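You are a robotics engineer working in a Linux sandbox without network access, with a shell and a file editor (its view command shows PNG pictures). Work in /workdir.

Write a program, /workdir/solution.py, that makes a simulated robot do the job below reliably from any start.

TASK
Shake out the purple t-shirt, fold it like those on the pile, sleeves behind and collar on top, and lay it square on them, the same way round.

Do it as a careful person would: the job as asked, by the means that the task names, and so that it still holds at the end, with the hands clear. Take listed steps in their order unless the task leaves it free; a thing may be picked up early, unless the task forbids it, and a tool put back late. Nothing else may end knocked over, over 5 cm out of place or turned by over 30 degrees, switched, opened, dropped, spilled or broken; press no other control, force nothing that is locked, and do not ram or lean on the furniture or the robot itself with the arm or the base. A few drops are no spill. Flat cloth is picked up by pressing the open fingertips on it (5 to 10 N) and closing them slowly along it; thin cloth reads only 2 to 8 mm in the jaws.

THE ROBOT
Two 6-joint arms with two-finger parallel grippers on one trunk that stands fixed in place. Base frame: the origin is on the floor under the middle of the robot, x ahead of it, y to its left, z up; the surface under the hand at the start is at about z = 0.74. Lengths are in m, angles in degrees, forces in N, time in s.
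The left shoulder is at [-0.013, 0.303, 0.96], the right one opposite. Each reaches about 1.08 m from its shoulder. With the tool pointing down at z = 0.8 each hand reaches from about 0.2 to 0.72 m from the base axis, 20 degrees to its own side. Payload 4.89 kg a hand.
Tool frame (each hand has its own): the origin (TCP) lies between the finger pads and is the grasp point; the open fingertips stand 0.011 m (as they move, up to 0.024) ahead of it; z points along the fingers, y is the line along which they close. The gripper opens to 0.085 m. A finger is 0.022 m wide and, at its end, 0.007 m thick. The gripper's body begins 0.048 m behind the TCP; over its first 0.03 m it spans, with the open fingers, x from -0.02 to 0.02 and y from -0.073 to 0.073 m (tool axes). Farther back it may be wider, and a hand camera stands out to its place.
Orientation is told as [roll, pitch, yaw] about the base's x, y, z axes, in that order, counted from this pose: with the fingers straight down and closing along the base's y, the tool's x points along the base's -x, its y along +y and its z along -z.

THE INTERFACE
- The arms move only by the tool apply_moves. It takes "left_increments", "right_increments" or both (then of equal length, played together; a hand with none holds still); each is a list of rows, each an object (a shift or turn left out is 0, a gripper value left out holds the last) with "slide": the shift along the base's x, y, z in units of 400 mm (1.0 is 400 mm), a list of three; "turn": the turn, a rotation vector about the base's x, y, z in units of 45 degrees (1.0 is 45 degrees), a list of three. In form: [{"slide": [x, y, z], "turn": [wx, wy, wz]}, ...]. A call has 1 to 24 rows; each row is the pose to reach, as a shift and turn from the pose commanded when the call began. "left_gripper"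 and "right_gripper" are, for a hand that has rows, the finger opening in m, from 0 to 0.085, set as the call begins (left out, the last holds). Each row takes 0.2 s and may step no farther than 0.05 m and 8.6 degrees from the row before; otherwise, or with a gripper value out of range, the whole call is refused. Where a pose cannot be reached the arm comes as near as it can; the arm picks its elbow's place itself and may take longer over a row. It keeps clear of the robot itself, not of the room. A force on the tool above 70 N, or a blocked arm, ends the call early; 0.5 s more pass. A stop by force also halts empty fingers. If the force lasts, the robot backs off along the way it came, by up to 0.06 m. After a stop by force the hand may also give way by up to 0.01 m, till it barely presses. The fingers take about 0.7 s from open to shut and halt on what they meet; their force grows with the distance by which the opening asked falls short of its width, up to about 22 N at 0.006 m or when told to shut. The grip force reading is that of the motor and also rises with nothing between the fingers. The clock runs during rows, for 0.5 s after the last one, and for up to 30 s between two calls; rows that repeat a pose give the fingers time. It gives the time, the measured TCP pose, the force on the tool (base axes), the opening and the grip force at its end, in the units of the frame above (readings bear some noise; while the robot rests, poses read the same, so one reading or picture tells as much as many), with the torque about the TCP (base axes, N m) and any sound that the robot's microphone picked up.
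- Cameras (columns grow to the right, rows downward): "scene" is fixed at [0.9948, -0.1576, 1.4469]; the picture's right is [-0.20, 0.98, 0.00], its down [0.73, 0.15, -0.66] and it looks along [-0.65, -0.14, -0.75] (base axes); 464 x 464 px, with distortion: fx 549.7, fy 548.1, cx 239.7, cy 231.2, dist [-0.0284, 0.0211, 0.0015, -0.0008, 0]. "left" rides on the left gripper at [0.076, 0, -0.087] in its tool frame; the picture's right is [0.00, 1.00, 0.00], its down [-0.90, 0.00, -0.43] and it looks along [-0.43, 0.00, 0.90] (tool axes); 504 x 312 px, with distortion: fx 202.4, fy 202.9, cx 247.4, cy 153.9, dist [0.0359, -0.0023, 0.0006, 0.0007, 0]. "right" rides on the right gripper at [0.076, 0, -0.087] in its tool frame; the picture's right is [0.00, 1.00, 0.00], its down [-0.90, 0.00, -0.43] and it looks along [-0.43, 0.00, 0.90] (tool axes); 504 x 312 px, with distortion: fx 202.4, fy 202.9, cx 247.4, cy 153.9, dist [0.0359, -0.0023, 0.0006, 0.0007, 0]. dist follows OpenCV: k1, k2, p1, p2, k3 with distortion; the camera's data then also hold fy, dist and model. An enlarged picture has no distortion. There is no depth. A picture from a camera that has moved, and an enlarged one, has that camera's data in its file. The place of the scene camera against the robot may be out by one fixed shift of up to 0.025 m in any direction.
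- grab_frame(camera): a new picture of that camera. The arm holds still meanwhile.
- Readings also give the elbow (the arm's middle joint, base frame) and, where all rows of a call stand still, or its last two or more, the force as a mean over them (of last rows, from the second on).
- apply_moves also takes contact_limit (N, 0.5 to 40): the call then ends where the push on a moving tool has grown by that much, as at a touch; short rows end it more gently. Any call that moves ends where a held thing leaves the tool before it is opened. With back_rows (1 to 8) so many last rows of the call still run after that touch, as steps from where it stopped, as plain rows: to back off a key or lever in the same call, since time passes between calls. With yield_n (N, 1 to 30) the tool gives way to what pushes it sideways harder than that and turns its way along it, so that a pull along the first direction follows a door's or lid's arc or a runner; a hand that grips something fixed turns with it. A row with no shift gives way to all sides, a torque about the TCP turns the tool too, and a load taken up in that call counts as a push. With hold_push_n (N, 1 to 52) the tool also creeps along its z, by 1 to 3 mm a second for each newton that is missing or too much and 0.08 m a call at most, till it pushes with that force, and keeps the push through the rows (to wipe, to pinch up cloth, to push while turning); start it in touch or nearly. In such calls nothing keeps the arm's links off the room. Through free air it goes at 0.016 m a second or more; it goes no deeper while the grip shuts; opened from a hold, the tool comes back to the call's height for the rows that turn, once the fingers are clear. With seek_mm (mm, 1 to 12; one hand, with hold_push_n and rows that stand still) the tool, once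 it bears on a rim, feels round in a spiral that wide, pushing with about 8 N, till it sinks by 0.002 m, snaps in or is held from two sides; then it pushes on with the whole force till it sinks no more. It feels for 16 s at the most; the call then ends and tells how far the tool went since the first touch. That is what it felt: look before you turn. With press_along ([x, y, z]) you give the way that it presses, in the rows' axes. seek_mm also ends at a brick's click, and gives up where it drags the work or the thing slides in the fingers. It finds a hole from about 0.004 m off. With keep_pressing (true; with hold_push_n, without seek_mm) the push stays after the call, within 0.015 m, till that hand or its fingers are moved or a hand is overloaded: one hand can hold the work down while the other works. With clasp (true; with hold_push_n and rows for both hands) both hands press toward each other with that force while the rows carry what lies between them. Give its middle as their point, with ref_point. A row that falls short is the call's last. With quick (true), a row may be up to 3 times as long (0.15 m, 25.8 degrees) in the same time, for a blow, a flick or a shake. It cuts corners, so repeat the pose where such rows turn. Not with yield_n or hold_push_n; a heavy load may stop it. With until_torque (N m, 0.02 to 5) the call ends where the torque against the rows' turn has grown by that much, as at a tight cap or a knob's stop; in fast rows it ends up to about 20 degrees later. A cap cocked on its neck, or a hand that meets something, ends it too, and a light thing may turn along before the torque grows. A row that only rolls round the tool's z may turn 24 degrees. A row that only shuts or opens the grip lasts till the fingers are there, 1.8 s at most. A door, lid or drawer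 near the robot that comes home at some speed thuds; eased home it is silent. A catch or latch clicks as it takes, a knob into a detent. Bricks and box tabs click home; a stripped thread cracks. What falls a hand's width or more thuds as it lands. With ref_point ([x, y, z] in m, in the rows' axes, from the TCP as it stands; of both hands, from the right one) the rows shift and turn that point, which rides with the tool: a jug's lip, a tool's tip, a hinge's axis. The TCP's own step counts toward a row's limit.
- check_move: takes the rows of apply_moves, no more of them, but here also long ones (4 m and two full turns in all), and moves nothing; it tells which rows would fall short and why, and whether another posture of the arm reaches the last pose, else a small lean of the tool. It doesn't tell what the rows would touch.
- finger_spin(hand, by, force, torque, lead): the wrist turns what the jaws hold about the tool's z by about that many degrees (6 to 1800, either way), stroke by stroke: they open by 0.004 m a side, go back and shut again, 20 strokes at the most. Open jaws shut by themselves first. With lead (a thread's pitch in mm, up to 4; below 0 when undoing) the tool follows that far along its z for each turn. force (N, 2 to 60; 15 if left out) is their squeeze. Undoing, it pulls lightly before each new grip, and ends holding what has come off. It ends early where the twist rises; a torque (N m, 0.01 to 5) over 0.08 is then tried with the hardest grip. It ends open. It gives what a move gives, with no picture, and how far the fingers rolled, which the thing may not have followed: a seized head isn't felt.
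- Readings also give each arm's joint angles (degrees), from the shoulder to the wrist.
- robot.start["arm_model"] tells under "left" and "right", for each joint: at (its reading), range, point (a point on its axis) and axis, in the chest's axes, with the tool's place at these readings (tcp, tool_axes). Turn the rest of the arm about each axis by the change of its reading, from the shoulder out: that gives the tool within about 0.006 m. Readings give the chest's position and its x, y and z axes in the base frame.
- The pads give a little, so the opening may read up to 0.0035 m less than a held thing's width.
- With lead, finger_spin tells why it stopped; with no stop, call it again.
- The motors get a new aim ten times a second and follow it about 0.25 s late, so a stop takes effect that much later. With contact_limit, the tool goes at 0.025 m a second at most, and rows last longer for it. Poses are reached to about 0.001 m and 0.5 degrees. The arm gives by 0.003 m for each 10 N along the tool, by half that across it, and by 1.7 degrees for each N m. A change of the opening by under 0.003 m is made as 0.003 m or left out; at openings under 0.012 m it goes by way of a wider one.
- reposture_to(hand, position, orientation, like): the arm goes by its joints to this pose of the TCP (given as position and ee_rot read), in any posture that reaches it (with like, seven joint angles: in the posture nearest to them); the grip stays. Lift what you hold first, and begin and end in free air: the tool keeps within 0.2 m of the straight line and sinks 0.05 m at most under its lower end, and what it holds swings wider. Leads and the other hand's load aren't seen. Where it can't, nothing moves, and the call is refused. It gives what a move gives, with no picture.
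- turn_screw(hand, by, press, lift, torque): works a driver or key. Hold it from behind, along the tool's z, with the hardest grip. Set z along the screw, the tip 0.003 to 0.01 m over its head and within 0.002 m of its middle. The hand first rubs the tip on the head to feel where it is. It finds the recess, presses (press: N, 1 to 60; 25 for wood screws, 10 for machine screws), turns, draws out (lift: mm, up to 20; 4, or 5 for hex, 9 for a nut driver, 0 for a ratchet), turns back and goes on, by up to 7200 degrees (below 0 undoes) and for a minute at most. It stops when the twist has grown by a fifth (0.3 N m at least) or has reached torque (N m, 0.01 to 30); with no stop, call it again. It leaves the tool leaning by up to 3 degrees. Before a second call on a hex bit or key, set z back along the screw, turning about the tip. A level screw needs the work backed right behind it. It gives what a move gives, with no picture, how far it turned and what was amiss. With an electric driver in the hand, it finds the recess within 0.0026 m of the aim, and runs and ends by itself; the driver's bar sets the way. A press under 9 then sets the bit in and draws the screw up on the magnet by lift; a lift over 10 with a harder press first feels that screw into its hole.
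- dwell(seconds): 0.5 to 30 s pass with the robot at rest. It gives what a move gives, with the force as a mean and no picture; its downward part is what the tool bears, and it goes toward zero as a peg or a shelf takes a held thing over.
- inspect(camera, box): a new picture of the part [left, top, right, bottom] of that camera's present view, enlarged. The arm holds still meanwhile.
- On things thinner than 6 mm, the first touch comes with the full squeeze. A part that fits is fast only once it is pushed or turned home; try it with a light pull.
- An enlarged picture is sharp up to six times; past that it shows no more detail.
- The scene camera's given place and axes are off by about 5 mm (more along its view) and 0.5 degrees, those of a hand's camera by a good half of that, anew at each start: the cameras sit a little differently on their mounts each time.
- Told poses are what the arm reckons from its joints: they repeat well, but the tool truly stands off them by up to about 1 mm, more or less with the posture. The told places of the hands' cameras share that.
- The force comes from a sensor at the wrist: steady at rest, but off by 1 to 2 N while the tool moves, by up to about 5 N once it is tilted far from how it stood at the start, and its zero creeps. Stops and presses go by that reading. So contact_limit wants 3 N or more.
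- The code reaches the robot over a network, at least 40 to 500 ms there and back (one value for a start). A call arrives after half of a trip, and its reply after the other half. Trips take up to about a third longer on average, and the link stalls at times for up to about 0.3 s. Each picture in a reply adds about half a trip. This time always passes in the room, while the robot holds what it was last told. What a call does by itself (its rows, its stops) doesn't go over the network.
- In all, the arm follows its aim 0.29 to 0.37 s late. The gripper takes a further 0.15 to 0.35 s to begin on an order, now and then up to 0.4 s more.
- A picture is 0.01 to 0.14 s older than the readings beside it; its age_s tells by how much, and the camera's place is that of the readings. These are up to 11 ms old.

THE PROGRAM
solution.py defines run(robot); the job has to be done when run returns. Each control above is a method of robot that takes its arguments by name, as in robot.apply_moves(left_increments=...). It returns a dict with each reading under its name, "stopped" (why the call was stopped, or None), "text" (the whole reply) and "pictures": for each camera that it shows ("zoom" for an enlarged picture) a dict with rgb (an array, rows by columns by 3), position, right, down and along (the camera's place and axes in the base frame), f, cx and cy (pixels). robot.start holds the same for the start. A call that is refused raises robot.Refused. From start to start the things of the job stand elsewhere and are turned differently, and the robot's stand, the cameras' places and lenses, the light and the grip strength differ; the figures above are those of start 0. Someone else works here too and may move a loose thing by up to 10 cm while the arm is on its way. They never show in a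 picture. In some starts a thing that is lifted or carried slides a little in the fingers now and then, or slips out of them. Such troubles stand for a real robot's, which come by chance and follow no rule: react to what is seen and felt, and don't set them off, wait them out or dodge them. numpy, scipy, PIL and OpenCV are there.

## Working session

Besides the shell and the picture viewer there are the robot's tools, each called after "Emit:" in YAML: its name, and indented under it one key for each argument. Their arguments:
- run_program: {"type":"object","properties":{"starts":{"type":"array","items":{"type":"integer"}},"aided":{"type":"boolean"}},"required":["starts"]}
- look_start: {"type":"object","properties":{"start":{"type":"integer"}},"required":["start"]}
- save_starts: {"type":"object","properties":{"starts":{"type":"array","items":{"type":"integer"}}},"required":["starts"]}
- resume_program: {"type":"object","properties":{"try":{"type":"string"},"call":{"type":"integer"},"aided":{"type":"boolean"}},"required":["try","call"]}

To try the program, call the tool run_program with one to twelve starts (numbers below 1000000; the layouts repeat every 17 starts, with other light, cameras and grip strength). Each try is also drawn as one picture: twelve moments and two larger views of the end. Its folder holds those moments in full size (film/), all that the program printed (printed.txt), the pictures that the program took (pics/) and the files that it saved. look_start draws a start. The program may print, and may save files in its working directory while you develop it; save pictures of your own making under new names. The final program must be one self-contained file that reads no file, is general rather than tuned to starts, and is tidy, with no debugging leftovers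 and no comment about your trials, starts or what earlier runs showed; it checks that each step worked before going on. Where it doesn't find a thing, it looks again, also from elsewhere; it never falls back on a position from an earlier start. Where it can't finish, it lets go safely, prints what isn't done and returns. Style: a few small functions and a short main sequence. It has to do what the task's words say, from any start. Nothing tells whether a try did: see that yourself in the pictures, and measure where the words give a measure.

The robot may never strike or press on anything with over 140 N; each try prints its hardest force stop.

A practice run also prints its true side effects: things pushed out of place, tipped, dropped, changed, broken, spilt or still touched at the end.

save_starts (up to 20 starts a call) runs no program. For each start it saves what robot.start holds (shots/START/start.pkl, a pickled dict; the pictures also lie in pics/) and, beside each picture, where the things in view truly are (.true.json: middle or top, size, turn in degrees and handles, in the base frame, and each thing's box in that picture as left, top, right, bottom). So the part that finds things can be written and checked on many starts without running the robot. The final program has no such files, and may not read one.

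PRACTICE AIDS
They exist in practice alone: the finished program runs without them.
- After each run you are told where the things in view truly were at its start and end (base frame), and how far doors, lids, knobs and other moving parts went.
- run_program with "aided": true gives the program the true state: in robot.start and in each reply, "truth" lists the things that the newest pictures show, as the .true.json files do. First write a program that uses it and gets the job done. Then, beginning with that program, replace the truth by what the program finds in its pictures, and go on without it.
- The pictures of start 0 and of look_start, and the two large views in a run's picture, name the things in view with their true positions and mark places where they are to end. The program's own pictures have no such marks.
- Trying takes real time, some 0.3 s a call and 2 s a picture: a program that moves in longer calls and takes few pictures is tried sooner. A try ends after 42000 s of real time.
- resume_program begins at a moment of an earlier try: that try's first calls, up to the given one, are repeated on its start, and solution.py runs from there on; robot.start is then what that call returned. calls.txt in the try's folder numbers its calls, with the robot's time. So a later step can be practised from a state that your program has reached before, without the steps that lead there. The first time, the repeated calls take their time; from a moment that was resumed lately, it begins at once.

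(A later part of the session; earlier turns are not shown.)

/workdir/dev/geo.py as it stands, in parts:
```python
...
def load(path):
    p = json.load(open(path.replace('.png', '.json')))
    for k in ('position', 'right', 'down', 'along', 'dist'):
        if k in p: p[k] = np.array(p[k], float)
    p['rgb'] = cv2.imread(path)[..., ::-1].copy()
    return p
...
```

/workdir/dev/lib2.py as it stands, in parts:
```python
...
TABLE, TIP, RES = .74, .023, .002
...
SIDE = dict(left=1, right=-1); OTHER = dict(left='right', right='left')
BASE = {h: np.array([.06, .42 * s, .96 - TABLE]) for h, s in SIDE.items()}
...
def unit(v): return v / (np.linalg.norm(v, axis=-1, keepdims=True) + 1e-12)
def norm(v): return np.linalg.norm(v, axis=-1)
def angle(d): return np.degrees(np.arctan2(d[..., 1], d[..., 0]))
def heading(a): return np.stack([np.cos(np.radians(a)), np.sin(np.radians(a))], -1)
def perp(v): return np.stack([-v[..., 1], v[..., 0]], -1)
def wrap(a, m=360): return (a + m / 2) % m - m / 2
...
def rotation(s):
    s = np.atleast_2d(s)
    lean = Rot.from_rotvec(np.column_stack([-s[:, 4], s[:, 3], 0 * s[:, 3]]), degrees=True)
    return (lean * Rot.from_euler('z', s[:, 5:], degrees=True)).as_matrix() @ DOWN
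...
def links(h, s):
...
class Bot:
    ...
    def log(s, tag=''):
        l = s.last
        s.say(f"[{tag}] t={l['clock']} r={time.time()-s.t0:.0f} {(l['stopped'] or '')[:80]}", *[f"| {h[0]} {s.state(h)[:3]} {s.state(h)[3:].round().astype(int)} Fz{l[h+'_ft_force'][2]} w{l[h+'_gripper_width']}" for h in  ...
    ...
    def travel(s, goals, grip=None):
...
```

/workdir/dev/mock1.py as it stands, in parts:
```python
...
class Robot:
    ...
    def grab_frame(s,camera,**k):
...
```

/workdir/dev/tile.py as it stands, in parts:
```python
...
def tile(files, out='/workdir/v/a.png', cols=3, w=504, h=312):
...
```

View /workdir/v/a.png

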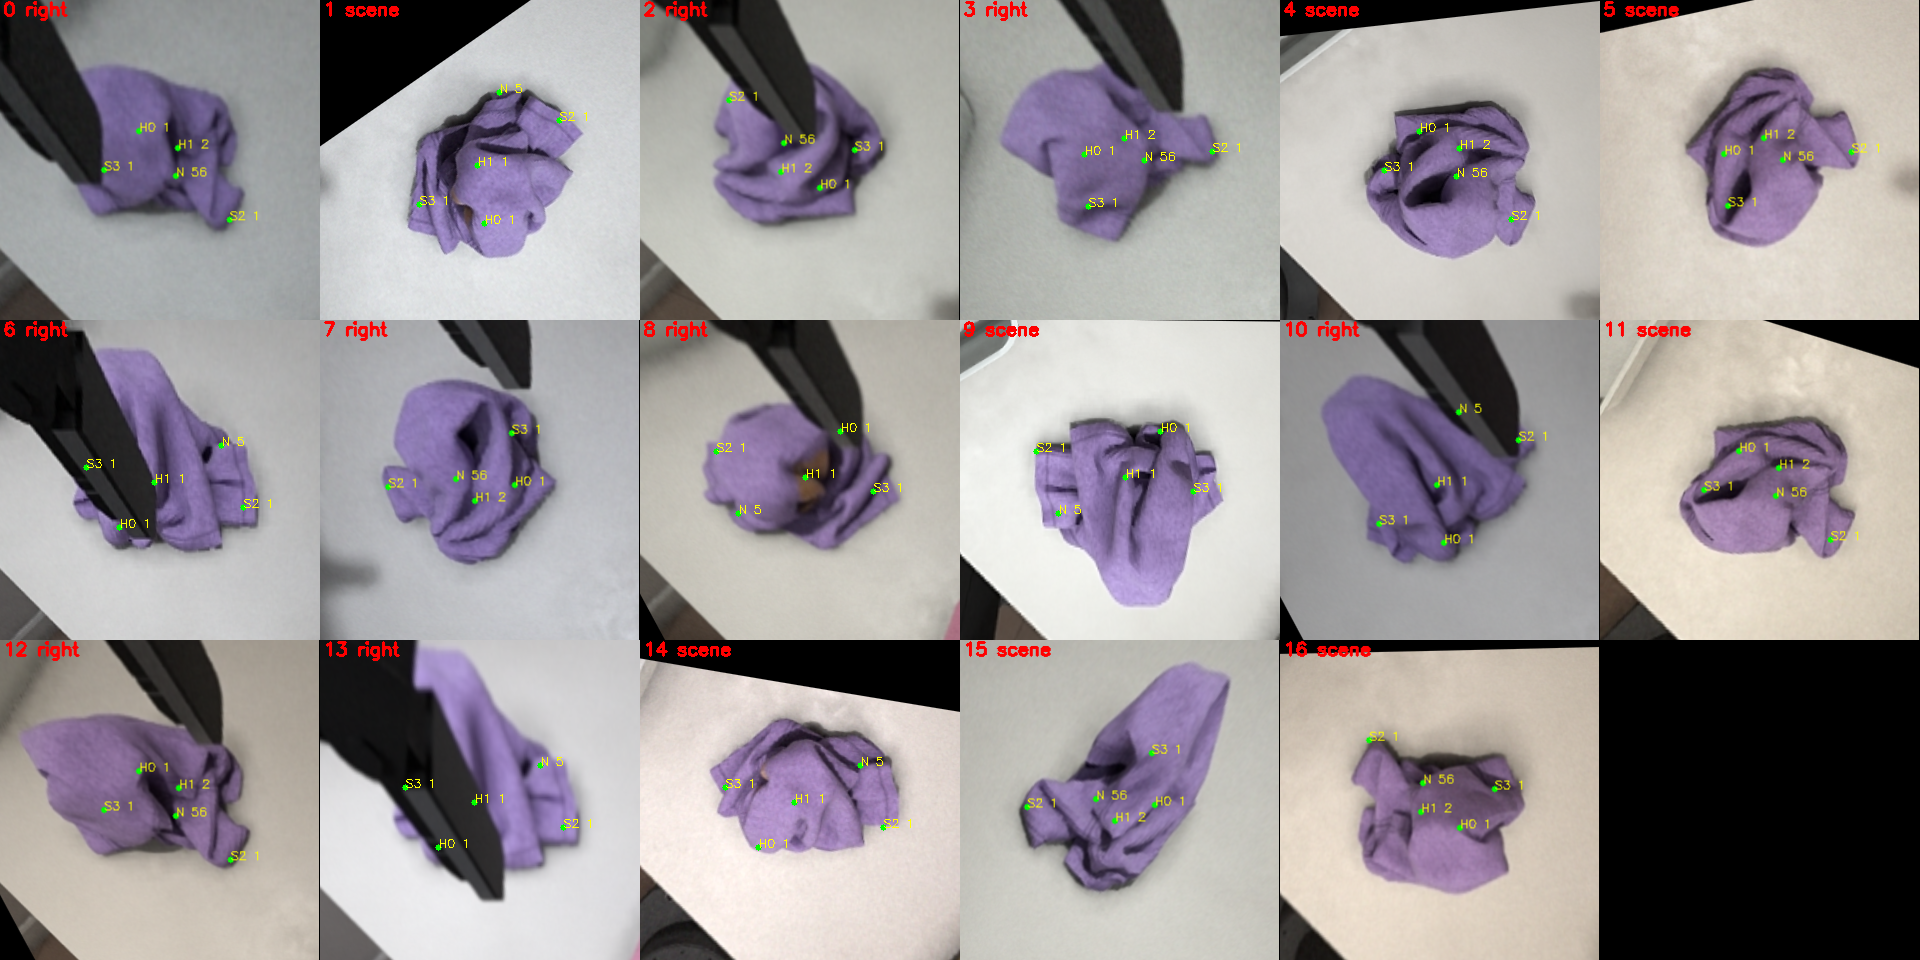

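```bash
cd /workdir; cat > dev/fitc.py <<'E'
import sys,pickle,re; sys.path.insert(0,'/workdir/dev')
from lib2 import *
A=[]
for k in (6,23,40,57,1,18): A+=pickle.load(open(f'/workdir/runs/010_start{k}/chk.pkl','rb'))
def skel(h,s):
    R = rotation(s); z = R[:, :, 2]; tip = np.atleast_2d(s)[:, :3]; sd = SIDE[h]
    W = tip - (TIP + .242) * z; rel = W - BASE[h]
    phi = np.arctan2(rel[:, 1], rel[:, 0]) + sd * np.arcsin(np.clip(.134 / norm(rel[:, :2]), -1, 1))
    n = np.column_stack([np.sin(phi), -np.cos(phi), 0 * phi])
    W2 = W - .1 * unit(np.cross(n, z)); W1 = W2 - .134 * sd * n
    span = norm(W1 - BASE[h]); d = unit(W1 - BASE[h]); a = np.clip((.425 ** 2 - .392 ** 2 + span ** 2) / (2 * span), 0, .425)[:, None]
    E = BASE[h] + a * d + np.sqrt(.425 ** 2 - a ** 2) * np.cross(n, d)
    B=BASE[h]+0*E
    return dict(tip=tip,cam=tip-.11*z+.076*R[:,:,0],G=tip-.07*z,F=tip-.165*z,W=W,W2=W2,W1=W1,E=E,E2=E+.138*sd*n,B2=B+.138*sd*n,B=B,n=n,R=R)
def parse(t):
    out={}
    for line in t.split('\n'):
        m=re.match(r'(left|right) hand would fall short: row ([\d, ]+) \(row (\d): (.*?); short by ([\d.]+) m and ([\d.]+)',line)
        if m: out[m[1]]=(int(m[3]),m[4][:26],float(m[5]),float(m[6]))
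    return out
if __name__=='__main__':
    st=pickle.load(open('/workdir/shots/0/start.pkl','rb'))
    print(st['left_elbow'],st['right_elbow']); 
    for h in SIDE:
        k=skel(h,np.r_[np.array(st[h+'_position'])-[0,0,.74+TIP],0,0,0]); print({a:(b[0]+[0,0,.74]).round(3) for a,b in k.items() if a in('E','E2','B2')})
    for i in range(14):
        L,R,g,t=[a for a in A if 'other arm' in a[3]][i]; print(L.round(2)[:5].tolist(),R.round(2)[:5].tolist(),round(g,3),parse(t))
    print('body'); 
    for a in [a for a in A if 'body' in a[3]][:25]:
        P=parse(a[3])
        for h,p in P.items():
            if 'the r' in p[1] or 'body' in p[1] or 1: 
                s=a[0 if h=='left' else 1]; k=skel(h,s); print(h,s[:5].round(2).tolist(),p,k['W'][0].round(2),k['W2'][0].round(2),k['W1'][0].round(2))
E
python3 dev/fitc.py
```

```text
[0.2139, 0.3149, 1.3419] [-0.0131, -0.375, 1.376]
{'E': array([0.218, 0.321, 1.342]), 'E2': array([0.145, 0.204, 1.342]), 'B2': array([-0.013,  0.303,  0.96 ])}
{'E': array([-0.016, -0.381,  1.376]), 'E2': array([ 0.046, -0.258,  1.376]), 'B2': array([ 0.122, -0.297,  0.96 ])}
[0.32, -0.57, 0.08, -23.92, 30.87] [0.37, -0.75, 0.08, -41.53, 3.03] 0.062 {'left': (2, 'the arm would meet the oth', 0.166, 7.0)}
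[0.22, -0.4, 0.2, 3.1, 6.36] [0.32, -0.61, 0.2, 34.36, 25.58] 0.043 {'left': (2, 'the arm would meet the oth', 0.133, 15.0), 'right': (3, 'the arm would meet the oth', 0.066, 0.0)}
[0.33, -0.24, 0.02, -23.8, -25.32] [0.42, -0.53, 0.02, 0.2, -5.21] 0.071 {'left': (2, 'the arm would meet the oth', 0.079, 20.0), 'right': (3, 'the arm would meet the oth', 0.07, 0.0)}
[0.26, -0.39, 0.2, -14.94, 7.09] [0.46, -0.43, 0.2, 7.4, -1.03] 0.039 {'left': (2, 'the arm would meet the oth', 0.188, 21.0)}
[0.29, -0.54, 0.02, 8.89, 29.35] [0.49, -0.8, 0.02, -2.98, 25.25] 0.086 {'left': (2, 'the arm would meet the oth', 0.126, 18.0), 'right': (2, 'the arm would meet the oth', 0.058, 17.0)}
[0.24, -0.38, 0.08, -42.53, -20.6] [0.52, -0.48, 0.08, -17.5, 40.92] 0.059 {'left': (2, 'the arm would meet the oth', 0.248, 17.0), 'right': (2, 'the arm would meet the oth', 0.046, 19.0)}
[0.47, 0.44, 0.08, 21.69, -29.93] [0.31, 0.22, 0.08, -13.91, 16.84] 0.099 {'right': (2, 'the arm would meet the oth', 0.02, 4.0)}
[0.28, -0.36, 0.02, -20.17, 4.48] [0.3, -0.61, 0.02, -30.24, -4.76] 0.073 {'left': (3, 'the arm would meet the oth', 0.03, 0.0), 'right': (3, 'the arm would meet the rob', 0.043, 0.0)}
[0.11, -0.39, 0.45, 8.94, 37.56] [0.4, -0.48, 0.45, 29.7, -1.16] 0.049 {'left': (2, 'the arm would meet the oth', 0.187, 105.0), 'right': (3, 'the arm would meet the oth', 0.08, 0.0)}
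[0.21, -0.43, 0.08, -0.21, 8.87] [0.37, -0.53, 0.08, 15.54, -4.18] 0.068 {'left': (2, 'the arm would meet the oth', 0.201, 3.0), 'right': (2, 'the arm would meet the oth', 0.035, 13.0)}
[0.28, -0.41, 0.02, 1.6, -5.77] [0.42, -0.53, 0.02, 12.21, -17.08] 0.043 {'left': (2, 'the arm would meet the oth', 0.136, 17.0)}
[0.47, 0.25, 0.08, 8.6, -3.22] [0.14, 0.3, 0.08, -4.14, 33.08] 0.048 {'left': (2, 'the arm would meet the oth', 0.087, 4.0), 'right': (2, 'the arm would meet the oth', 0.245, 18.0)}
[0.24, -0.47, 0.08, -4.59, 14.64] [0.45, -0.57, 0.08, -9.83, 3.03] 0.025 {'left': (2, 'the arm would meet the oth', 0.232, 31.0), 'right': (2, 'the arm would meet the oth', 0.064, 11.0)}
[0.27, -0.26, 0.2, 0.66, -12.98] [0.33, -0.5, 0.2, -40.56, -34.69] 0.053 {'left': (2, 'joint 6 at its end (1 is a', 0.073, 58.0), 'right': (3, 'the arm would meet the oth', 0.036, 0.0)}
body
left [0.29, 0.32, 0.08, -10.84, -32.41] (2, 'the arm would meet the rob', 0.057, 9.0) [0.25 0.18 0.3 ] [0.16 0.22 0.31] [0.22 0.34 0.31]
right [0.44, -0.29, 0.08, -33.63, -21.11] (3, 'the arm would meet the rob', 0.046, 0.0) [ 0.3  -0.38  0.28] [ 0.21 -0.34  0.24] [ 0.16 -0.46  0.24]
right [0.22, -0.23, 0.02, 3.98, 46.93] (2, 'the arm would meet the rob', 0.082, 11.0) [ 0.23 -0.04  0.2 ] [ 0.18 -0.09  0.26] [ 0.28 -0.18  0.26]
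left [0.28, -0.36, 0.02, -20.17, 4.48] (3, 'the arm would meet the oth', 0.03, 0.0) [ 0.19 -0.34  0.27] [ 0.16 -0.25  0.25] [ 0.29 -0.2   0.25]
right [0.3, -0.61, 0.02, -30.24, -4.76] (3, 'the arm would meet the rob', 0.043, 0.0) [ 0.16 -0.63  0.25] [ 0.18 -0.53  0.27] [ 0.05 -0.52  0.27]
right [0.19, 0.14, 0.02, -0.41, 15.48] (2, 'the arm would meet the rob', 0.089, 65.0) [0.19 0.21 0.28] [0.15 0.12 0.3 ] [0.27 0.07 0.3 ]
right [0.26, -0.01, 0.02, -29.06, 39.36] (2, 'the arm would meet the rob', 0.079, 11.0) [0.14 0.15 0.19] [0.11 0.07 0.25] [0.24 0.02 0.25]
left [0.17, 0.09, 0.02, -43.16, -7.71] (2, 'the arm would meet the rob', 0.277, 28.0) [-0.01  0.06  0.21] [-0.03  0.15  0.21] [0.11 0.18 0.21]
right [0.29, -0.4, 0.08, 0.0, 0.14] (2, 'the arm would meet the rob', 0.055, 23.0) [ 0.29 -0.4   0.34] [ 0.2  -0.35  0.34] [ 0.13 -0.46  0.34]
left [0.34, -0.29, 0.02, -48.49, 25.06] (2, 'the arm would meet the rob', 0.028, 5.0) [ 0.15 -0.19  0.17] [ 0.12 -0.12  0.1 ] [ 0.25 -0.07  0.1 ]
right [0.3, -0.32, 0.02, -15.21, 19.13] (2, 'the arm would meet the rob', 0.137, 39.0) [ 0.23 -0.24  0.26] [ 0.14 -0.26  0.24] [ 0.17 -0.39  0.24]
left [0.31, -0.27, 0.08, -5.63, 13.07] (3, 'the arm would meet the oth', 0.048, 0.0) [ 0.28 -0.21  0.34] [ 0.23 -0.12  0.31] [ 0.35 -0.05  0.31]
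right [0.38, -0.46, 0.08, -21.26, 6.84] (3, 'the arm would meet the rob', 0.064, 0.0) [ 0.29 -0.42  0.33] [ 0.21 -0.37  0.29] [ 0.13 -0.48  0.29]
left [0.37, 0.12, 0.08, -23.15, 37.69] (2, 'the arm would meet the rob', 0.116, 18.0) [0.28 0.28 0.27] [0.19 0.28 0.22] [0.19 0.41 0.22]
right [0.31, -0.27, 0.02, -47.08, 14.13] (2, 'the arm would meet the rob', 0.162, 31.0) [ 0.12 -0.21  0.19] [ 0.06 -0.26  0.14] [ 0.13 -0.37  0.14]
left [0.22, 0.25, 0.02, 21.27, -19.36] (2, 'the arm would meet the rob', 0.027, 6.0) [0.31 0.17 0.25] [0.23 0.2  0.3 ] [0.28 0.33 0.3 ]
right [0.51, 0.28, 0.02, 7.83, 5.7] (2, 'joint 3 at its end (1 is a', 0.004, 0.0) [0.54 0.31 0.28] [0.48 0.23 0.3 ] [0.58 0.14 0.3 ]
left [0.16, -0.41, 0.02, 0.51, 3.51] (2, 'the arm would meet the rob', 0.093, 13.0) [ 0.16 -0.39  0.28] [ 0.13 -0.3   0.28] [ 0.26 -0.26  0.28]
right [0.34, -0.63, 0.02, -37.18, 8.7] (3, 'the arm would meet the rob', 0.066, 0.0) [ 0.18 -0.6   0.23] [ 0.19 -0.5   0.22] [ 0.06 -0.49  0.22]
left [0.28, -0.32, 0.2, -10.69, 22.23] (3, 'the arm would meet the oth', 0.011, 0.0) [ 0.24 -0.22  0.44] [ 0.2  -0.14  0.4 ] [ 0.32 -0.08  0.4 ]
right [0.28, -0.5, 0.2, -30.18, -39.34] (3, 'the arm would meet the rob', 0.015, 0.0) [ 0.16 -0.66  0.37] [ 0.17 -0.59  0.44] [ 0.04 -0.57  0.44]
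right [0.36, -0.61, 0.02, -10.53, 20.19] (3, 'the arm would meet the rob', 0.013, 0.0) [ 0.31 -0.51  0.26] [ 0.25 -0.44  0.23] [ 0.15 -0.53  0.23]
left [0.21, 0.04, 0.02, 48.5, 13.75] (2, 'the arm would meet the rob', 0.047, 5.0) [0.41 0.09 0.19] [0.34 0.13 0.26] [0.4  0.25 0.26]
left [0.22, -0.53, 0.08, -23.42, 39.73] (2, 'the arm would meet the oth', 0.304, 14.0) [ 0.13 -0.37  0.26] [ 0.11 -0.3   0.19] [ 0.24 -0.27  0.19]
right [0.42, -0.62, 0.08, -29.41, 15.02] (3, 'the arm would meet the rob', 0.008, 0.0) [ 0.29 -0.55  0.3 ] [ 0.25 -0.48  0.25] [ 0.13 -0.54  0.25]
left [0.42, 0.44, 0.02, -39.41, -35.5] (2, 'the arm would meet the rob', 0.115, 46.0) [0.26 0.3  0.18] [0.2  0.3  0.11] [0.18 0.43 0.11]
left [0.28, -0.38, 0.08, 25.06, 20.45] (2, 'the arm would meet the oth', 0.045, 2.0) [ 0.39 -0.29  0.3 ] [ 0.34 -0.21  0.3 ] [ 0.45 -0.13  0.3 ]
right [0.4, -0.54, 0.08, -37.24, -3.87] (3, 'the arm would meet the rob', 0.045, 0.0) [ 0.24 -0.56  0.29] [ 0.21 -0.46  0.28] [ 0.09 -0.5   0.28]
right [0.36, 0.22, 0.02, -38.28, -12.97] (2, 'the arm would meet the rob', 0.024, 1.0) [0.19 0.16 0.22] [0.16 0.09 0.17] [0.28 0.03 0.17]
left [0.18, -0.2, 0.08, 28.41, 42.57] (2, 'the arm would meet the rob', 0.03, 2.0) [ 0.29 -0.02  0.25] [0.23 0.05 0.22] [0.33 0.14 0.22]
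left [0.27, 0.38, 0.02, 18.63, -26.44] (2, 'the arm would meet the rob', 0.024, 10.0) [0.35 0.26 0.24] [0.26 0.27 0.28] [0.27 0.4  0.28]
left [0.36, -0.44, 0.02, -27.52, 25.41] (2, 'joint 6 at its end (1 is a', 0.069, 43.0) [ 0.24 -0.34  0.23] [ 0.21 -0.26  0.17] [ 0.33 -0.21  0.17]
right [0.34, -0.62, 0.02, -43.03, -5.8] (3, 'the arm would meet the rob', 0.034, 0.0) [ 0.16 -0.65  0.21] [ 0.18 -0.55  0.24] [ 0.04 -0.53  0.24]
```

```bash
cd /workdir; cat > dev/fitc2.py <<'E'
from fitc import *
from scipy.optimize import minimize
rows=[]
for L,R,g,t in A:
    P=parse(t); S=dict(left=L,right=R); d=unit(L[:2]-R[:2])
    mid={h:S[h]+np.r_[SIDE[h]*d*.08,0,0,0,0] for h in SIDE}
    if not P and 'every row' in t: rows.append((L,R,{})); rows.append((mid['left'],mid['right'],{})); continue
    if not P: continue
    first=min(p[0] for p in P.values())
    if first==1: continue
    Q=S if first==3 else mid
    if first==3: rows.append((mid['left'],mid['right'],{}))
    rows.append((Q['left'],Q['right'],{h:('other' if 'oth' in p[1] else 'body' if 'rob' in p[1] else p[1][:7],p[2],first) for h,p in P.items() if p[0]==first}))
SL=np.array([r[0] for r in rows]); SR=np.array([r[1] for r in rows]); lab=[r[2] for r in rows]
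K=dict(left=skel('left',SL),right=skel('right',SR))
names=['fing','grip','cam','tool','w23','w12','fore','elb','upper','shoulder']
def caps(k):
    y=k['R'][:,:,1]; z=k['R'][:,:,2]
    return [(k['tip']-.04*z+.04*y,k['tip']-.04*z-.04*y),(k['G'],k['F']),(k['cam'],k['cam']),(k['F'],k['W']),(k['W'],k['W2']),(k['W2'],k['W1']),(k['W1'],k['E']),(k['E'],k['E2']),(k['E2'],k['B2']),(k['B2'],k['B'])]
T=np.linspace(0,1,9)[None,:,None]
def dist(a,b):
    p=a[0][:,None]+(a[1]-a[0])[:,None]*T; q=b[0][:,None]+(b[1]-b[0])[:,None]*T
    return norm(p[:,:,None]-q[:,None]).min((1,2))
C={h:caps(K[h]) for h in SIDE}
D=np.array([[dist(a,b) for b in C['right']] for a in C['left']]).transpose(2,0,1)
ok=np.array([not l for l in lab]); oth=np.array([any(v[0]=='other' for v in l.values()) for l in lab])
print(ok.sum(),oth.sum())
use=ok|oth; y=oth[use]*2-1
def loss(r):
    g=(D[use]-r[:,None]-r).min((1,2)); return np.logaddexp(0,y*g/.005).clip(0,6).sum()
r=minimize(loss,np.array([.04,.06,.04,.06,.06,.06,.06,.07,.07,.08]),method='Powell').x
print(dict(zip(names,r.round(3)))); G=(D-r[:,None]-r); g=G.min((1,2))
for m in (-.01,0,.01,.02,.03,.05): print(m,'ok rejected',(ok&(g<m)).sum(),'bad accepted',(oth&(g>=m)).sum())
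import collections
print(collections.Counter((names[i//10],names[i%10]) for i in G.reshape(len(G),-1).argmin(1)[oth]).most_common(14))
for i in np.where(oth&(g>.015))[0][:12]: print(SL[i].round(2).tolist(),SR[i].round(2).tolist(),round(g[i],3),lab[i])
print('--- body')
for h in SIDE:
    k=K[h]; body=np.array([l.get(h,('',))[0]=='body' for l in lab]); j6=np.array([l.get(h,('',))[0]=='joint 6' for l in lab])
    for a in range(7):
        d1=np.minimum(dist(C[h][a],C[h][8]),dist(C[h][a],C[h][9])) if a<6 else 0*g+1
        x=np.minimum(C[h][a][0][:,0],C[h][a][1][:,0]); mast=dist(C[h][a],(np.tile([0,0,-.2],(len(g),1)),np.tile([0,0,.9],(len(g),1))))
        fo=dist(C[h][a],C[h][6])
        print(h,names[a],'ok min: upper %.3f x %.3f mast %.3f fore %.3f'%(d1[ok].min(),x[ok].min(),mast[ok].min(),fo[ok].min()),'| body caught',(d1[body]<d1[ok].min()).sum(),(x[body]<x[ok].min()).sum(),(mast[body]<mast[ok].min()).sum(),(fo[body]<fo[ok].min()).sum(),'of',body.sum())
    S=SL if h=='left' else SR
    v=unit(k['W']-k['W2']); q6=np.degrees(np.arctan2((np.cross(v,k['R'][:,:,0])*k['R'][:,:,2]).sum(1),(v*k['R'][:,:,0]).sum(1)))
    rel=S[:,5]-angle(S[:,:2]-BASE[h][:2])
    print('q6-ish ok',np.percentile(wrap(q6+180)[ok],[0,.5,2,50,98,99.5,100]),'bad',np.sort(wrap(q6+180)[j6]).round()[::3]); print('rel ok',rel[ok].min(),rel[ok].max(),'bad',np.sort(rel[j6]).round()[::3])
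E
cd dev; python3 fitc2.py; python3 -c "
import pickle
s=pickle.load(open('/workdir/shots/0/start.pkl','rb')); print(s['arm_model']['left'])"
```

```text
1874 340
{'fing': np.float64(-4.147), 'grip': np.float64(-4.127), 'cam': np.float64(0.032), 'tool': np.float64(-4.127), 'w23': np.float64(0.048), 'w12': np.float64(-4.127), 'fore': np.float64(0.064), 'elb': np.float64(0.107), 'upper': np.float64(0.061), 'shoulder': np.float64(0.087)}
-0.01 ok rejected 5 bad accepted 52
0 ok rejected 21 bad accepted 36
0.01 ok rejected 42 bad accepted 25
0.02 ok rejected 88 bad accepted 19
0.03 ok rejected 147 bad accepted 17
0.05 ok rejected 321 bad accepted 10
[(('w23', 'upper'), 101), (('w23', 'shoulder'), 80), (('cam', 'shoulder'), 50), (('w23', 'elb'), 23), (('cam', 'upper'), 15), (('upper', 'w23'), 13), (('cam', 'elb'), 13), (('fore', 'upper'), 11), (('elb', 'w23'), 10), (('fore', 'shoulder'), 7), (('shoulder', 'w23'), 6), (('elb', 'cam'), 4), (('shoulder', 'cam'), 2), (('w23', 'fore'), 1)]
[0.28, -0.31, 0.2, 24.49, 46.93, -68.96] [0.44, -0.65, 0.2, -36.89, 11.71, 84.42] 0.087 {'left': ('other', 0.015, 2)}
[0.81, 0.35, 0.45, -11.64, 27.33, 12.73] [0.42, 0.29, 0.45, -11.94, -29.98, 162.9] 0.059 {'left': ('other', 0.004, 2)}
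[0.16, -0.26, 0.08, -18.84, 40.07, -141.86] [0.42, -0.49, 0.08, -5.79, 11.16, -41.91] 0.055 {'left': ('other', 0.029, 2)}
[0.13, -0.13, 0.45, 1.0, -5.96, -108.56] [0.55, -0.36, 0.45, 38.64, 34.61, 151.75] 0.056 {'left': ('other', 0.004, 2)}
[0.47, -0.18, 0.2, 9.91, 52.53, -116.84] [0.95, -0.11, 0.2, -21.42, 29.5, 38.99] 0.047 {'left': ('other', 0.008, 2)}
[0.15, -0.34, 0.08, 41.12, 28.19, -116.29] [0.6, -0.45, 0.08, 4.3, 0.05, -12.04] 0.066 {'left': ('other', 0.074, 2)}
[0.21, -0.38, 0.08, 13.54, 28.01, -137.46] [0.51, -0.46, 0.08, -25.48, -45.28, -116.07] 0.019 {'left': ('other', 0.106, 2)}
[0.21, -0.31, 0.2, 18.4, 25.17, -157.57] [0.37, -0.78, 0.2, -38.32, 27.34, 49.09] 0.084 {'left': ('other', 0.024, 2)}
[0.66, 0.28, 0.08, 12.84, -51.28, 61.14] [0.46, 0.14, 0.08, -10.82, 6.16, 89.42] 0.039 {'right': ('other', 0.072, 3)}
[0.19, -0.23, 0.08, -6.41, 8.06, -25.46] [0.41, -0.59, 0.08, 0.74, -4.56, -80.1] 0.026 {'left': ('other', 0.045, 2)}
[0.17, -0.21, 0.2, 45.25, 6.89, -23.97] [0.44, -0.52, 0.2, 17.26, -2.34, -43.23] 0.06 {'left': ('other', 0.025, 2), 'right': ('other', 0.006, 2)}
[0.27, -0.39, 0.08, 10.75, 16.95, -159.35] [0.38, -0.77, 0.08, -10.83, 21.07, -104.66] 0.037 {'left': ('other', 0.062, 2)}
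--- body
left fing ok min: upper 0.155 x 0.073 mast 0.125 fore 0.154 | body caught 6 1 1 2 of 64
left grip ok min: upper 0.167 x 0.090 mast 0.140 fore 0.127 | body caught 19 1 3 3 of 64
left cam ok min: upper 0.146 x 0.057 mast 0.101 fore 0.070 | body caught 9 1 2 1 of 64
left tool ok min: upper 0.171 x 0.032 mast 0.117 fore 0.127 | body caught 20 1 4 3 of 64
left w23 ok min: upper 0.138 x 0.014 mast 0.076 fore 0.134 | body caught 27 2 2 0 of 64
left w12 ok min: upper 0.138 x 0.014 mast 0.076 fore 0.000 | body caught 26 2 2 0 of 64
left fore ok min: upper 1.000 x -0.254 mast 0.139 fore 0.000 | body caught 0 2 1 0 of 64
q6-ish ok [-141.914 -130.429 -122.985    4.581  143.193  160.446  167.331] bad [-172.  114.  120.  123.  126.  129.  133.  134.  135.  137.  140.  142.  143.  144.  146.  146.  149.  152.  155.  164.  179.]
rel ok -146.8828239979298 141.73950864433877 bad [-149. -141. -139. -136. -135. -133. -133. -131. -130. -129. -128. -127. -124. -124. -118. -118. -115. -114. -113. -111. -107.]
right fing ok min: upper 0.107 x 0.082 mast 0.083 fore 0.149 | body caught 3 1 0 1 of 78
right grip ok min: upper 0.150 x 0.037 mast 0.108 fore 0.128 | body caught 21 1 1 2 of 78
right cam ok min: upper 0.142 x 0.036 mast 0.066 fore 0.074 | body caught 13 0 0 1 of 78
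right tool ok min: upper 0.187 x -0.016 mast 0.109 fore 0.128 | body caught 42 1 1 1 of 78
right w23 ok min: upper 0.137 x -0.044 mast 0.081 fore 0.134 | body caught 57 1 4 0 of 78
right w12 ok min: upper 0.137 x -0.044 mast 0.081 fore 0.000 | body caught 57 1 5 0 of 78
right fore ok min: upper 1.000 x -0.238 mast 0.147 fore 0.000 | body caught 0 5 4 0 of 78
q6-ish ok [-177.733 -161.421 -151.543  -14.655  122.994  133.943  144.219] bad [-174. -155. -149. -144. -136. -131. -102.  141.]
rel ok -140.15067014806903 151.98806617913434 bad [-131.  114.  121.  129.  133.  134.  137.  149.]
{'at': [32.02, 25.98, 0.0, 74.42, 100.36, 89.96, 32.06], 'range': [[-170.0, 170.0], [-95.0, 112.0], [0.0, 0.0], [2.0, 164.0], [-66.0, 273.0], [-170.0, 170.0], [-175.0, 175.0]], 'point': [[0.06, 0.42, 0.0], [-0.0132, 0.303, 0.0], [-0.0132, 0.303, 0.0], [0.2141, 0.3153, 0.382], [0.541, 0.1109, 0.3112], [0.4737, 0.0032, 0.3112], [0.5584, -0.0498, 0.2112]], 'axis': [[0.0, 0.0, -1.0], [0.5303, 0.8478, 0.0], [0.0, 0.0, 0.0], [0.5303, 0.8478, 0.0], [-0.5303, -0.8478, 0.0], [0.8478, -0.5303, -0.0008], [0.001, 0.0001, 1.0]], 'slides': [False, False, False, False, False, False, False], 'tcp': [0.5582, -0.0498, 0.0691], 'tool_axes': [[-1.0, -0.0006, 0.001], [-0.0006, 1.0, -0.0001], [-0.001, -0.0001, -1.0]]}
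```

```bash
cd /workdir/dev; cat > fitc3.py <<'E'
exec(open('fitc2.py').read().split("use=ok|oth")[0])
for k in (0,1,2,3):
  st=pickle.load(open(f'/workdir/shots/{k}/start.pkl','rb'))
  for h in SIDE:
    s=np.r_[np.array(st[h+'_position'])-[0,0,.74+TIP],0,0,st[h+'_ee_rot'][2]]; kk=skel(h,s); v=unit(kk['W']-kk['W2'])[0]; R=kk['R'][0]
    print(h,st[h+'_joint angles'][-1] if h+'_joint angles' in st else [x for x in st if 'joint' in x], wrap(np.degrees(np.arctan2(np.cross(v,R[:,0])@R[:,2],v@R[:,0]))+180).round(1), (s[5]-angle(s[:2]-BASE[h][:2])).round(1))
r=np.array([.025,.05,.04,.055,.06,.06,.06,.09,.065,.085])
g=(D-r[:,None]-r).min((1,2))
for m in (0,.01,.02,.03): print(m,'ok rejected',(ok&(g<m)).sum(),'bad accepted',(oth&(g>=m)).sum(), 'row3',sum(1 for i in np.where(oth&(g>=m))[0] if list(lab[i].values())[0][2]==3))
for i in np.where(oth&(g>.0))[0]:
    if list(lab[i].values())[0][2]==3: print(SL[i].round(2).tolist(),SR[i].round(2).tolist(),round(g[i],3),lab[i])
o=np.argsort(np.where(ok,g,9))[:12]; G=(D-r[:,None]-r).reshape(len(D),-1)
print([(round(g[i],3),names[G[i].argmin()//10],names[G[i].argmin()%10]) for i in o])
for h in SIDE:
    k=K[h]; S=SL if h=='left' else SR; body=np.array([l.get(h,('',))[0]=='body' for l in lab])
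    own=np.min([np.minimum(dist(C[h][a],C[h][8]),dist(C[h][a],C[h][9]))-x for a,x in ((0,.15),(1,.17),(2,.15),(3,.19),(4,.15))],0)
    mast=np.min([dist(C[h][a],(np.tile([0,0,-.2],(len(g),1)),np.tile([0,0,.9],(len(g),1)))) for a in range(7)],0)-.15
    e=np.minimum(own,mast); print(h,(ok&(e<0)).sum(),(body&(e>=0)).sum(),body.sum())
    for i in np.where(body&(e>=0))[0][:14]: print('  ',S[i].round(2).tolist(),own[i].round(3),lab[i][h],k['W2'][i].round(2),k['W1'][i].round(2))
E
python3 fitc3.py
```

```text
1874 340
left 32.1 -32.0 43.3
right -26.9 -26.9 8.6
left -10.0 10.0 3.7
right 15.0 15.0 -27.5
left 38.4 -38.3 50.4
right -29.2 -29.2 12.3
left -22.1 22.1 -7.1
right 25.9 25.8 -38.0
0 ok rejected 79 bad accepted 10 row3 2
0.01 ok rejected 169 bad accepted 6 row3 2
0.02 ok rejected 291 bad accepted 2 row3 1
0.03 ok rejected 400 bad accepted 2 row3 1
[0.66, 0.28, 0.08, 12.84, -51.28, 61.14] [0.46, 0.14, 0.08, -10.82, 6.16, 89.42] 0.043 {'right': ('other', 0.072, 3)}
[0.3, -0.23, 0.2, 0.97, -21.37, -62.13] [0.32, -0.56, 0.2, -1.49, -0.78, -148.47] 0.013 {'left': ('other', 0.011, 3)}
[(np.float64(-0.065), 'upper', 'w23'), (np.float64(-0.033), 'w23', 'upper'), (np.float64(-0.03), 'w23', 'upper'), (np.float64(-0.03), 'cam', 'shoulder'), (np.float64(-0.023), 'upper', 'w23'), (np.float64(-0.023), 'w23', 'upper'), (np.float64(-0.022), 'w23', 'upper'), (np.float64(-0.019), 'w23', 'upper'), (np.float64(-0.018), 'w23', 'upper'), (np.float64(-0.017), 'tool', 'shoulder'), (np.float64(-0.017), 'w23', 'tool'), (np.float64(-0.016), 'upper', 'w23')]
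left 20 19 64
   [0.14, 0.25, 0.02, 21.27, -19.36, -98.69] 0.043 ('body', 0.027, 2) [0.16 0.21 0.3 ] [0.22 0.32 0.3 ]
   [0.11, -0.35, 0.02, 0.51, 3.51, -124.21] 0.242 ('body', 0.093, 2) [ 0.09 -0.23  0.28] [ 0.22 -0.2   0.28]
   [0.15, 0.08, 0.02, 48.5, 13.75, 25.97] 0.121 ('body', 0.047, 2) [0.28 0.17 0.26] [0.33 0.29 0.26]
   [0.17, -0.32, 0.02, 8.44, 28.36, -175.12] 0.236 ('body', 0.059, 2) [ 0.17 -0.11  0.21] [ 0.29 -0.05  0.21]
   [0.19, -0.16, 0.02, -2.26, -3.4, 26.98] 0.227 ('body', 0.012, 2) [ 0.14 -0.08  0.29] [ 0.26 -0.02  0.29]
   [0.14, -0.33, 0.02, -5.38, 14.87, -121.29] 0.242 ('body', 0.119, 2) [ 0.09 -0.16  0.25] [ 0.21 -0.13  0.25]
   [0.14, -0.09, 0.02, 19.23, -39.63, -76.6] 0.242 ('body', 0.088, 2) [ 0.19 -0.19  0.28] [ 0.31 -0.14  0.28]
   [0.17, -0.33, 0.02, 30.02, -1.06, -31.99] 0.242 ('body', 0.042, 2) [ 0.26 -0.25  0.28] [ 0.38 -0.19  0.28]
   [0.17, -0.23, 0.02, 3.73, -1.83, 18.41] 0.242 ('body', 0.062, 2) [ 0.14 -0.15  0.29] [ 0.27 -0.1   0.29]
   [0.13, -0.24, 0.02, 48.82, 3.34, -3.56] 0.242 ('body', 0.076, 2) [ 0.28 -0.15  0.24] [ 0.39 -0.08  0.24]
   [0.15, -0.11, 0.02, 35.42, -12.55, -78.85] 0.238 ('body', 0.032, 2) [ 0.26 -0.09  0.28] [ 0.37 -0.01  0.28]
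   [0.24, -0.31, 0.02, -13.36, 35.68, -44.53] 0.198 ('body', 0.01, 2) [ 0.15 -0.08  0.17] [ 0.27 -0.03  0.17]
   [0.25, -0.18, 0.02, -12.45, 49.17, -168.61] 0.107 ('body', 0.017, 2) [0.16 0.07 0.11] [0.27 0.15 0.11]
   [0.17, -0.3, 0.02, 23.94, 10.15, 40.72] 0.242 ('body', 0.062, 2) [ 0.23 -0.17  0.26] [ 0.35 -0.11  0.26]
right 33 5 78
   [0.14, -0.26, 0.02, 3.98, 46.93, 39.52] 0.055 ('body', 0.082, 2) [ 0.12 -0.13  0.27] [ 0.22 -0.21  0.27]
   [0.18, -0.04, 0.02, 23.16, 8.93, 27.3] 0.17 ('body', 0.026, 2) [ 0.22 -0.06  0.3 ] [ 0.31 -0.15  0.3 ]
   [0.17, 0.23, 0.02, 21.1, 1.71, 112.28] 0.242 ('body', 0.046, 2) [0.22 0.15 0.29] [0.34 0.09 0.29]
   [0.24, -0.24, 0.02, -34.24, 30.04, 152.23] 0.012 ('body', 0.007, 2) [ 0.05 -0.2   0.22] [ 0.16 -0.27  0.22]
   [0.2, -0.24, 0.02, 16.02, 41.42, 63.32] 0.104 ('body', 0.014, 2) [ 0.21 -0.11  0.27] [ 0.3  -0.22  0.27]
```

```bash
cd /workdir; cat > dev/e7.py <<'E'
def run(robot):
    b = Bot(robot)
    def truth(name):
        return np.array([t for t in robot.start['truth'] if name in t['name']][0]['centre'][:2])
    c = truth('purple'); n = heading(-45. if c[1] < -.05 else 0.); t = perp(n)
    def view(h, c, d, z=.41):
        want = np.r_[c - .08 * d, z, 5 * d, angle(d)]; k_ = unit(c - BASE[h][:2])
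        S = np.array([want + np.r_[-k * k_, 0, -k * 110 * k_, 0] for k in np.arange(0, .3, .01)])
        b.travel({h: S[np.argmax(links(h, S)[1] < .80)]}, grip={h: .085}); b.log('view')
        robot.dwell(seconds=.5); robot.grab_frame(camera=h)
    h = min(SIDE, key=lambda h: norm(c - BASE[h][:2]))
    view(h, c, unit(c - BASE[h][:2])); view(h, c, n); view(h, c + .08 * n, -t if h == 'left' else t); view(h, c + .12 * t + .03 * n, n, .45)
    p = c - .39 * t; view('right', p, n, .33); view('right', p, unit(p - BASE['right'][:2]), .33)
E
cat dev/lib2.py dev/e7.py > solution.py
```

```text
(no output)
```

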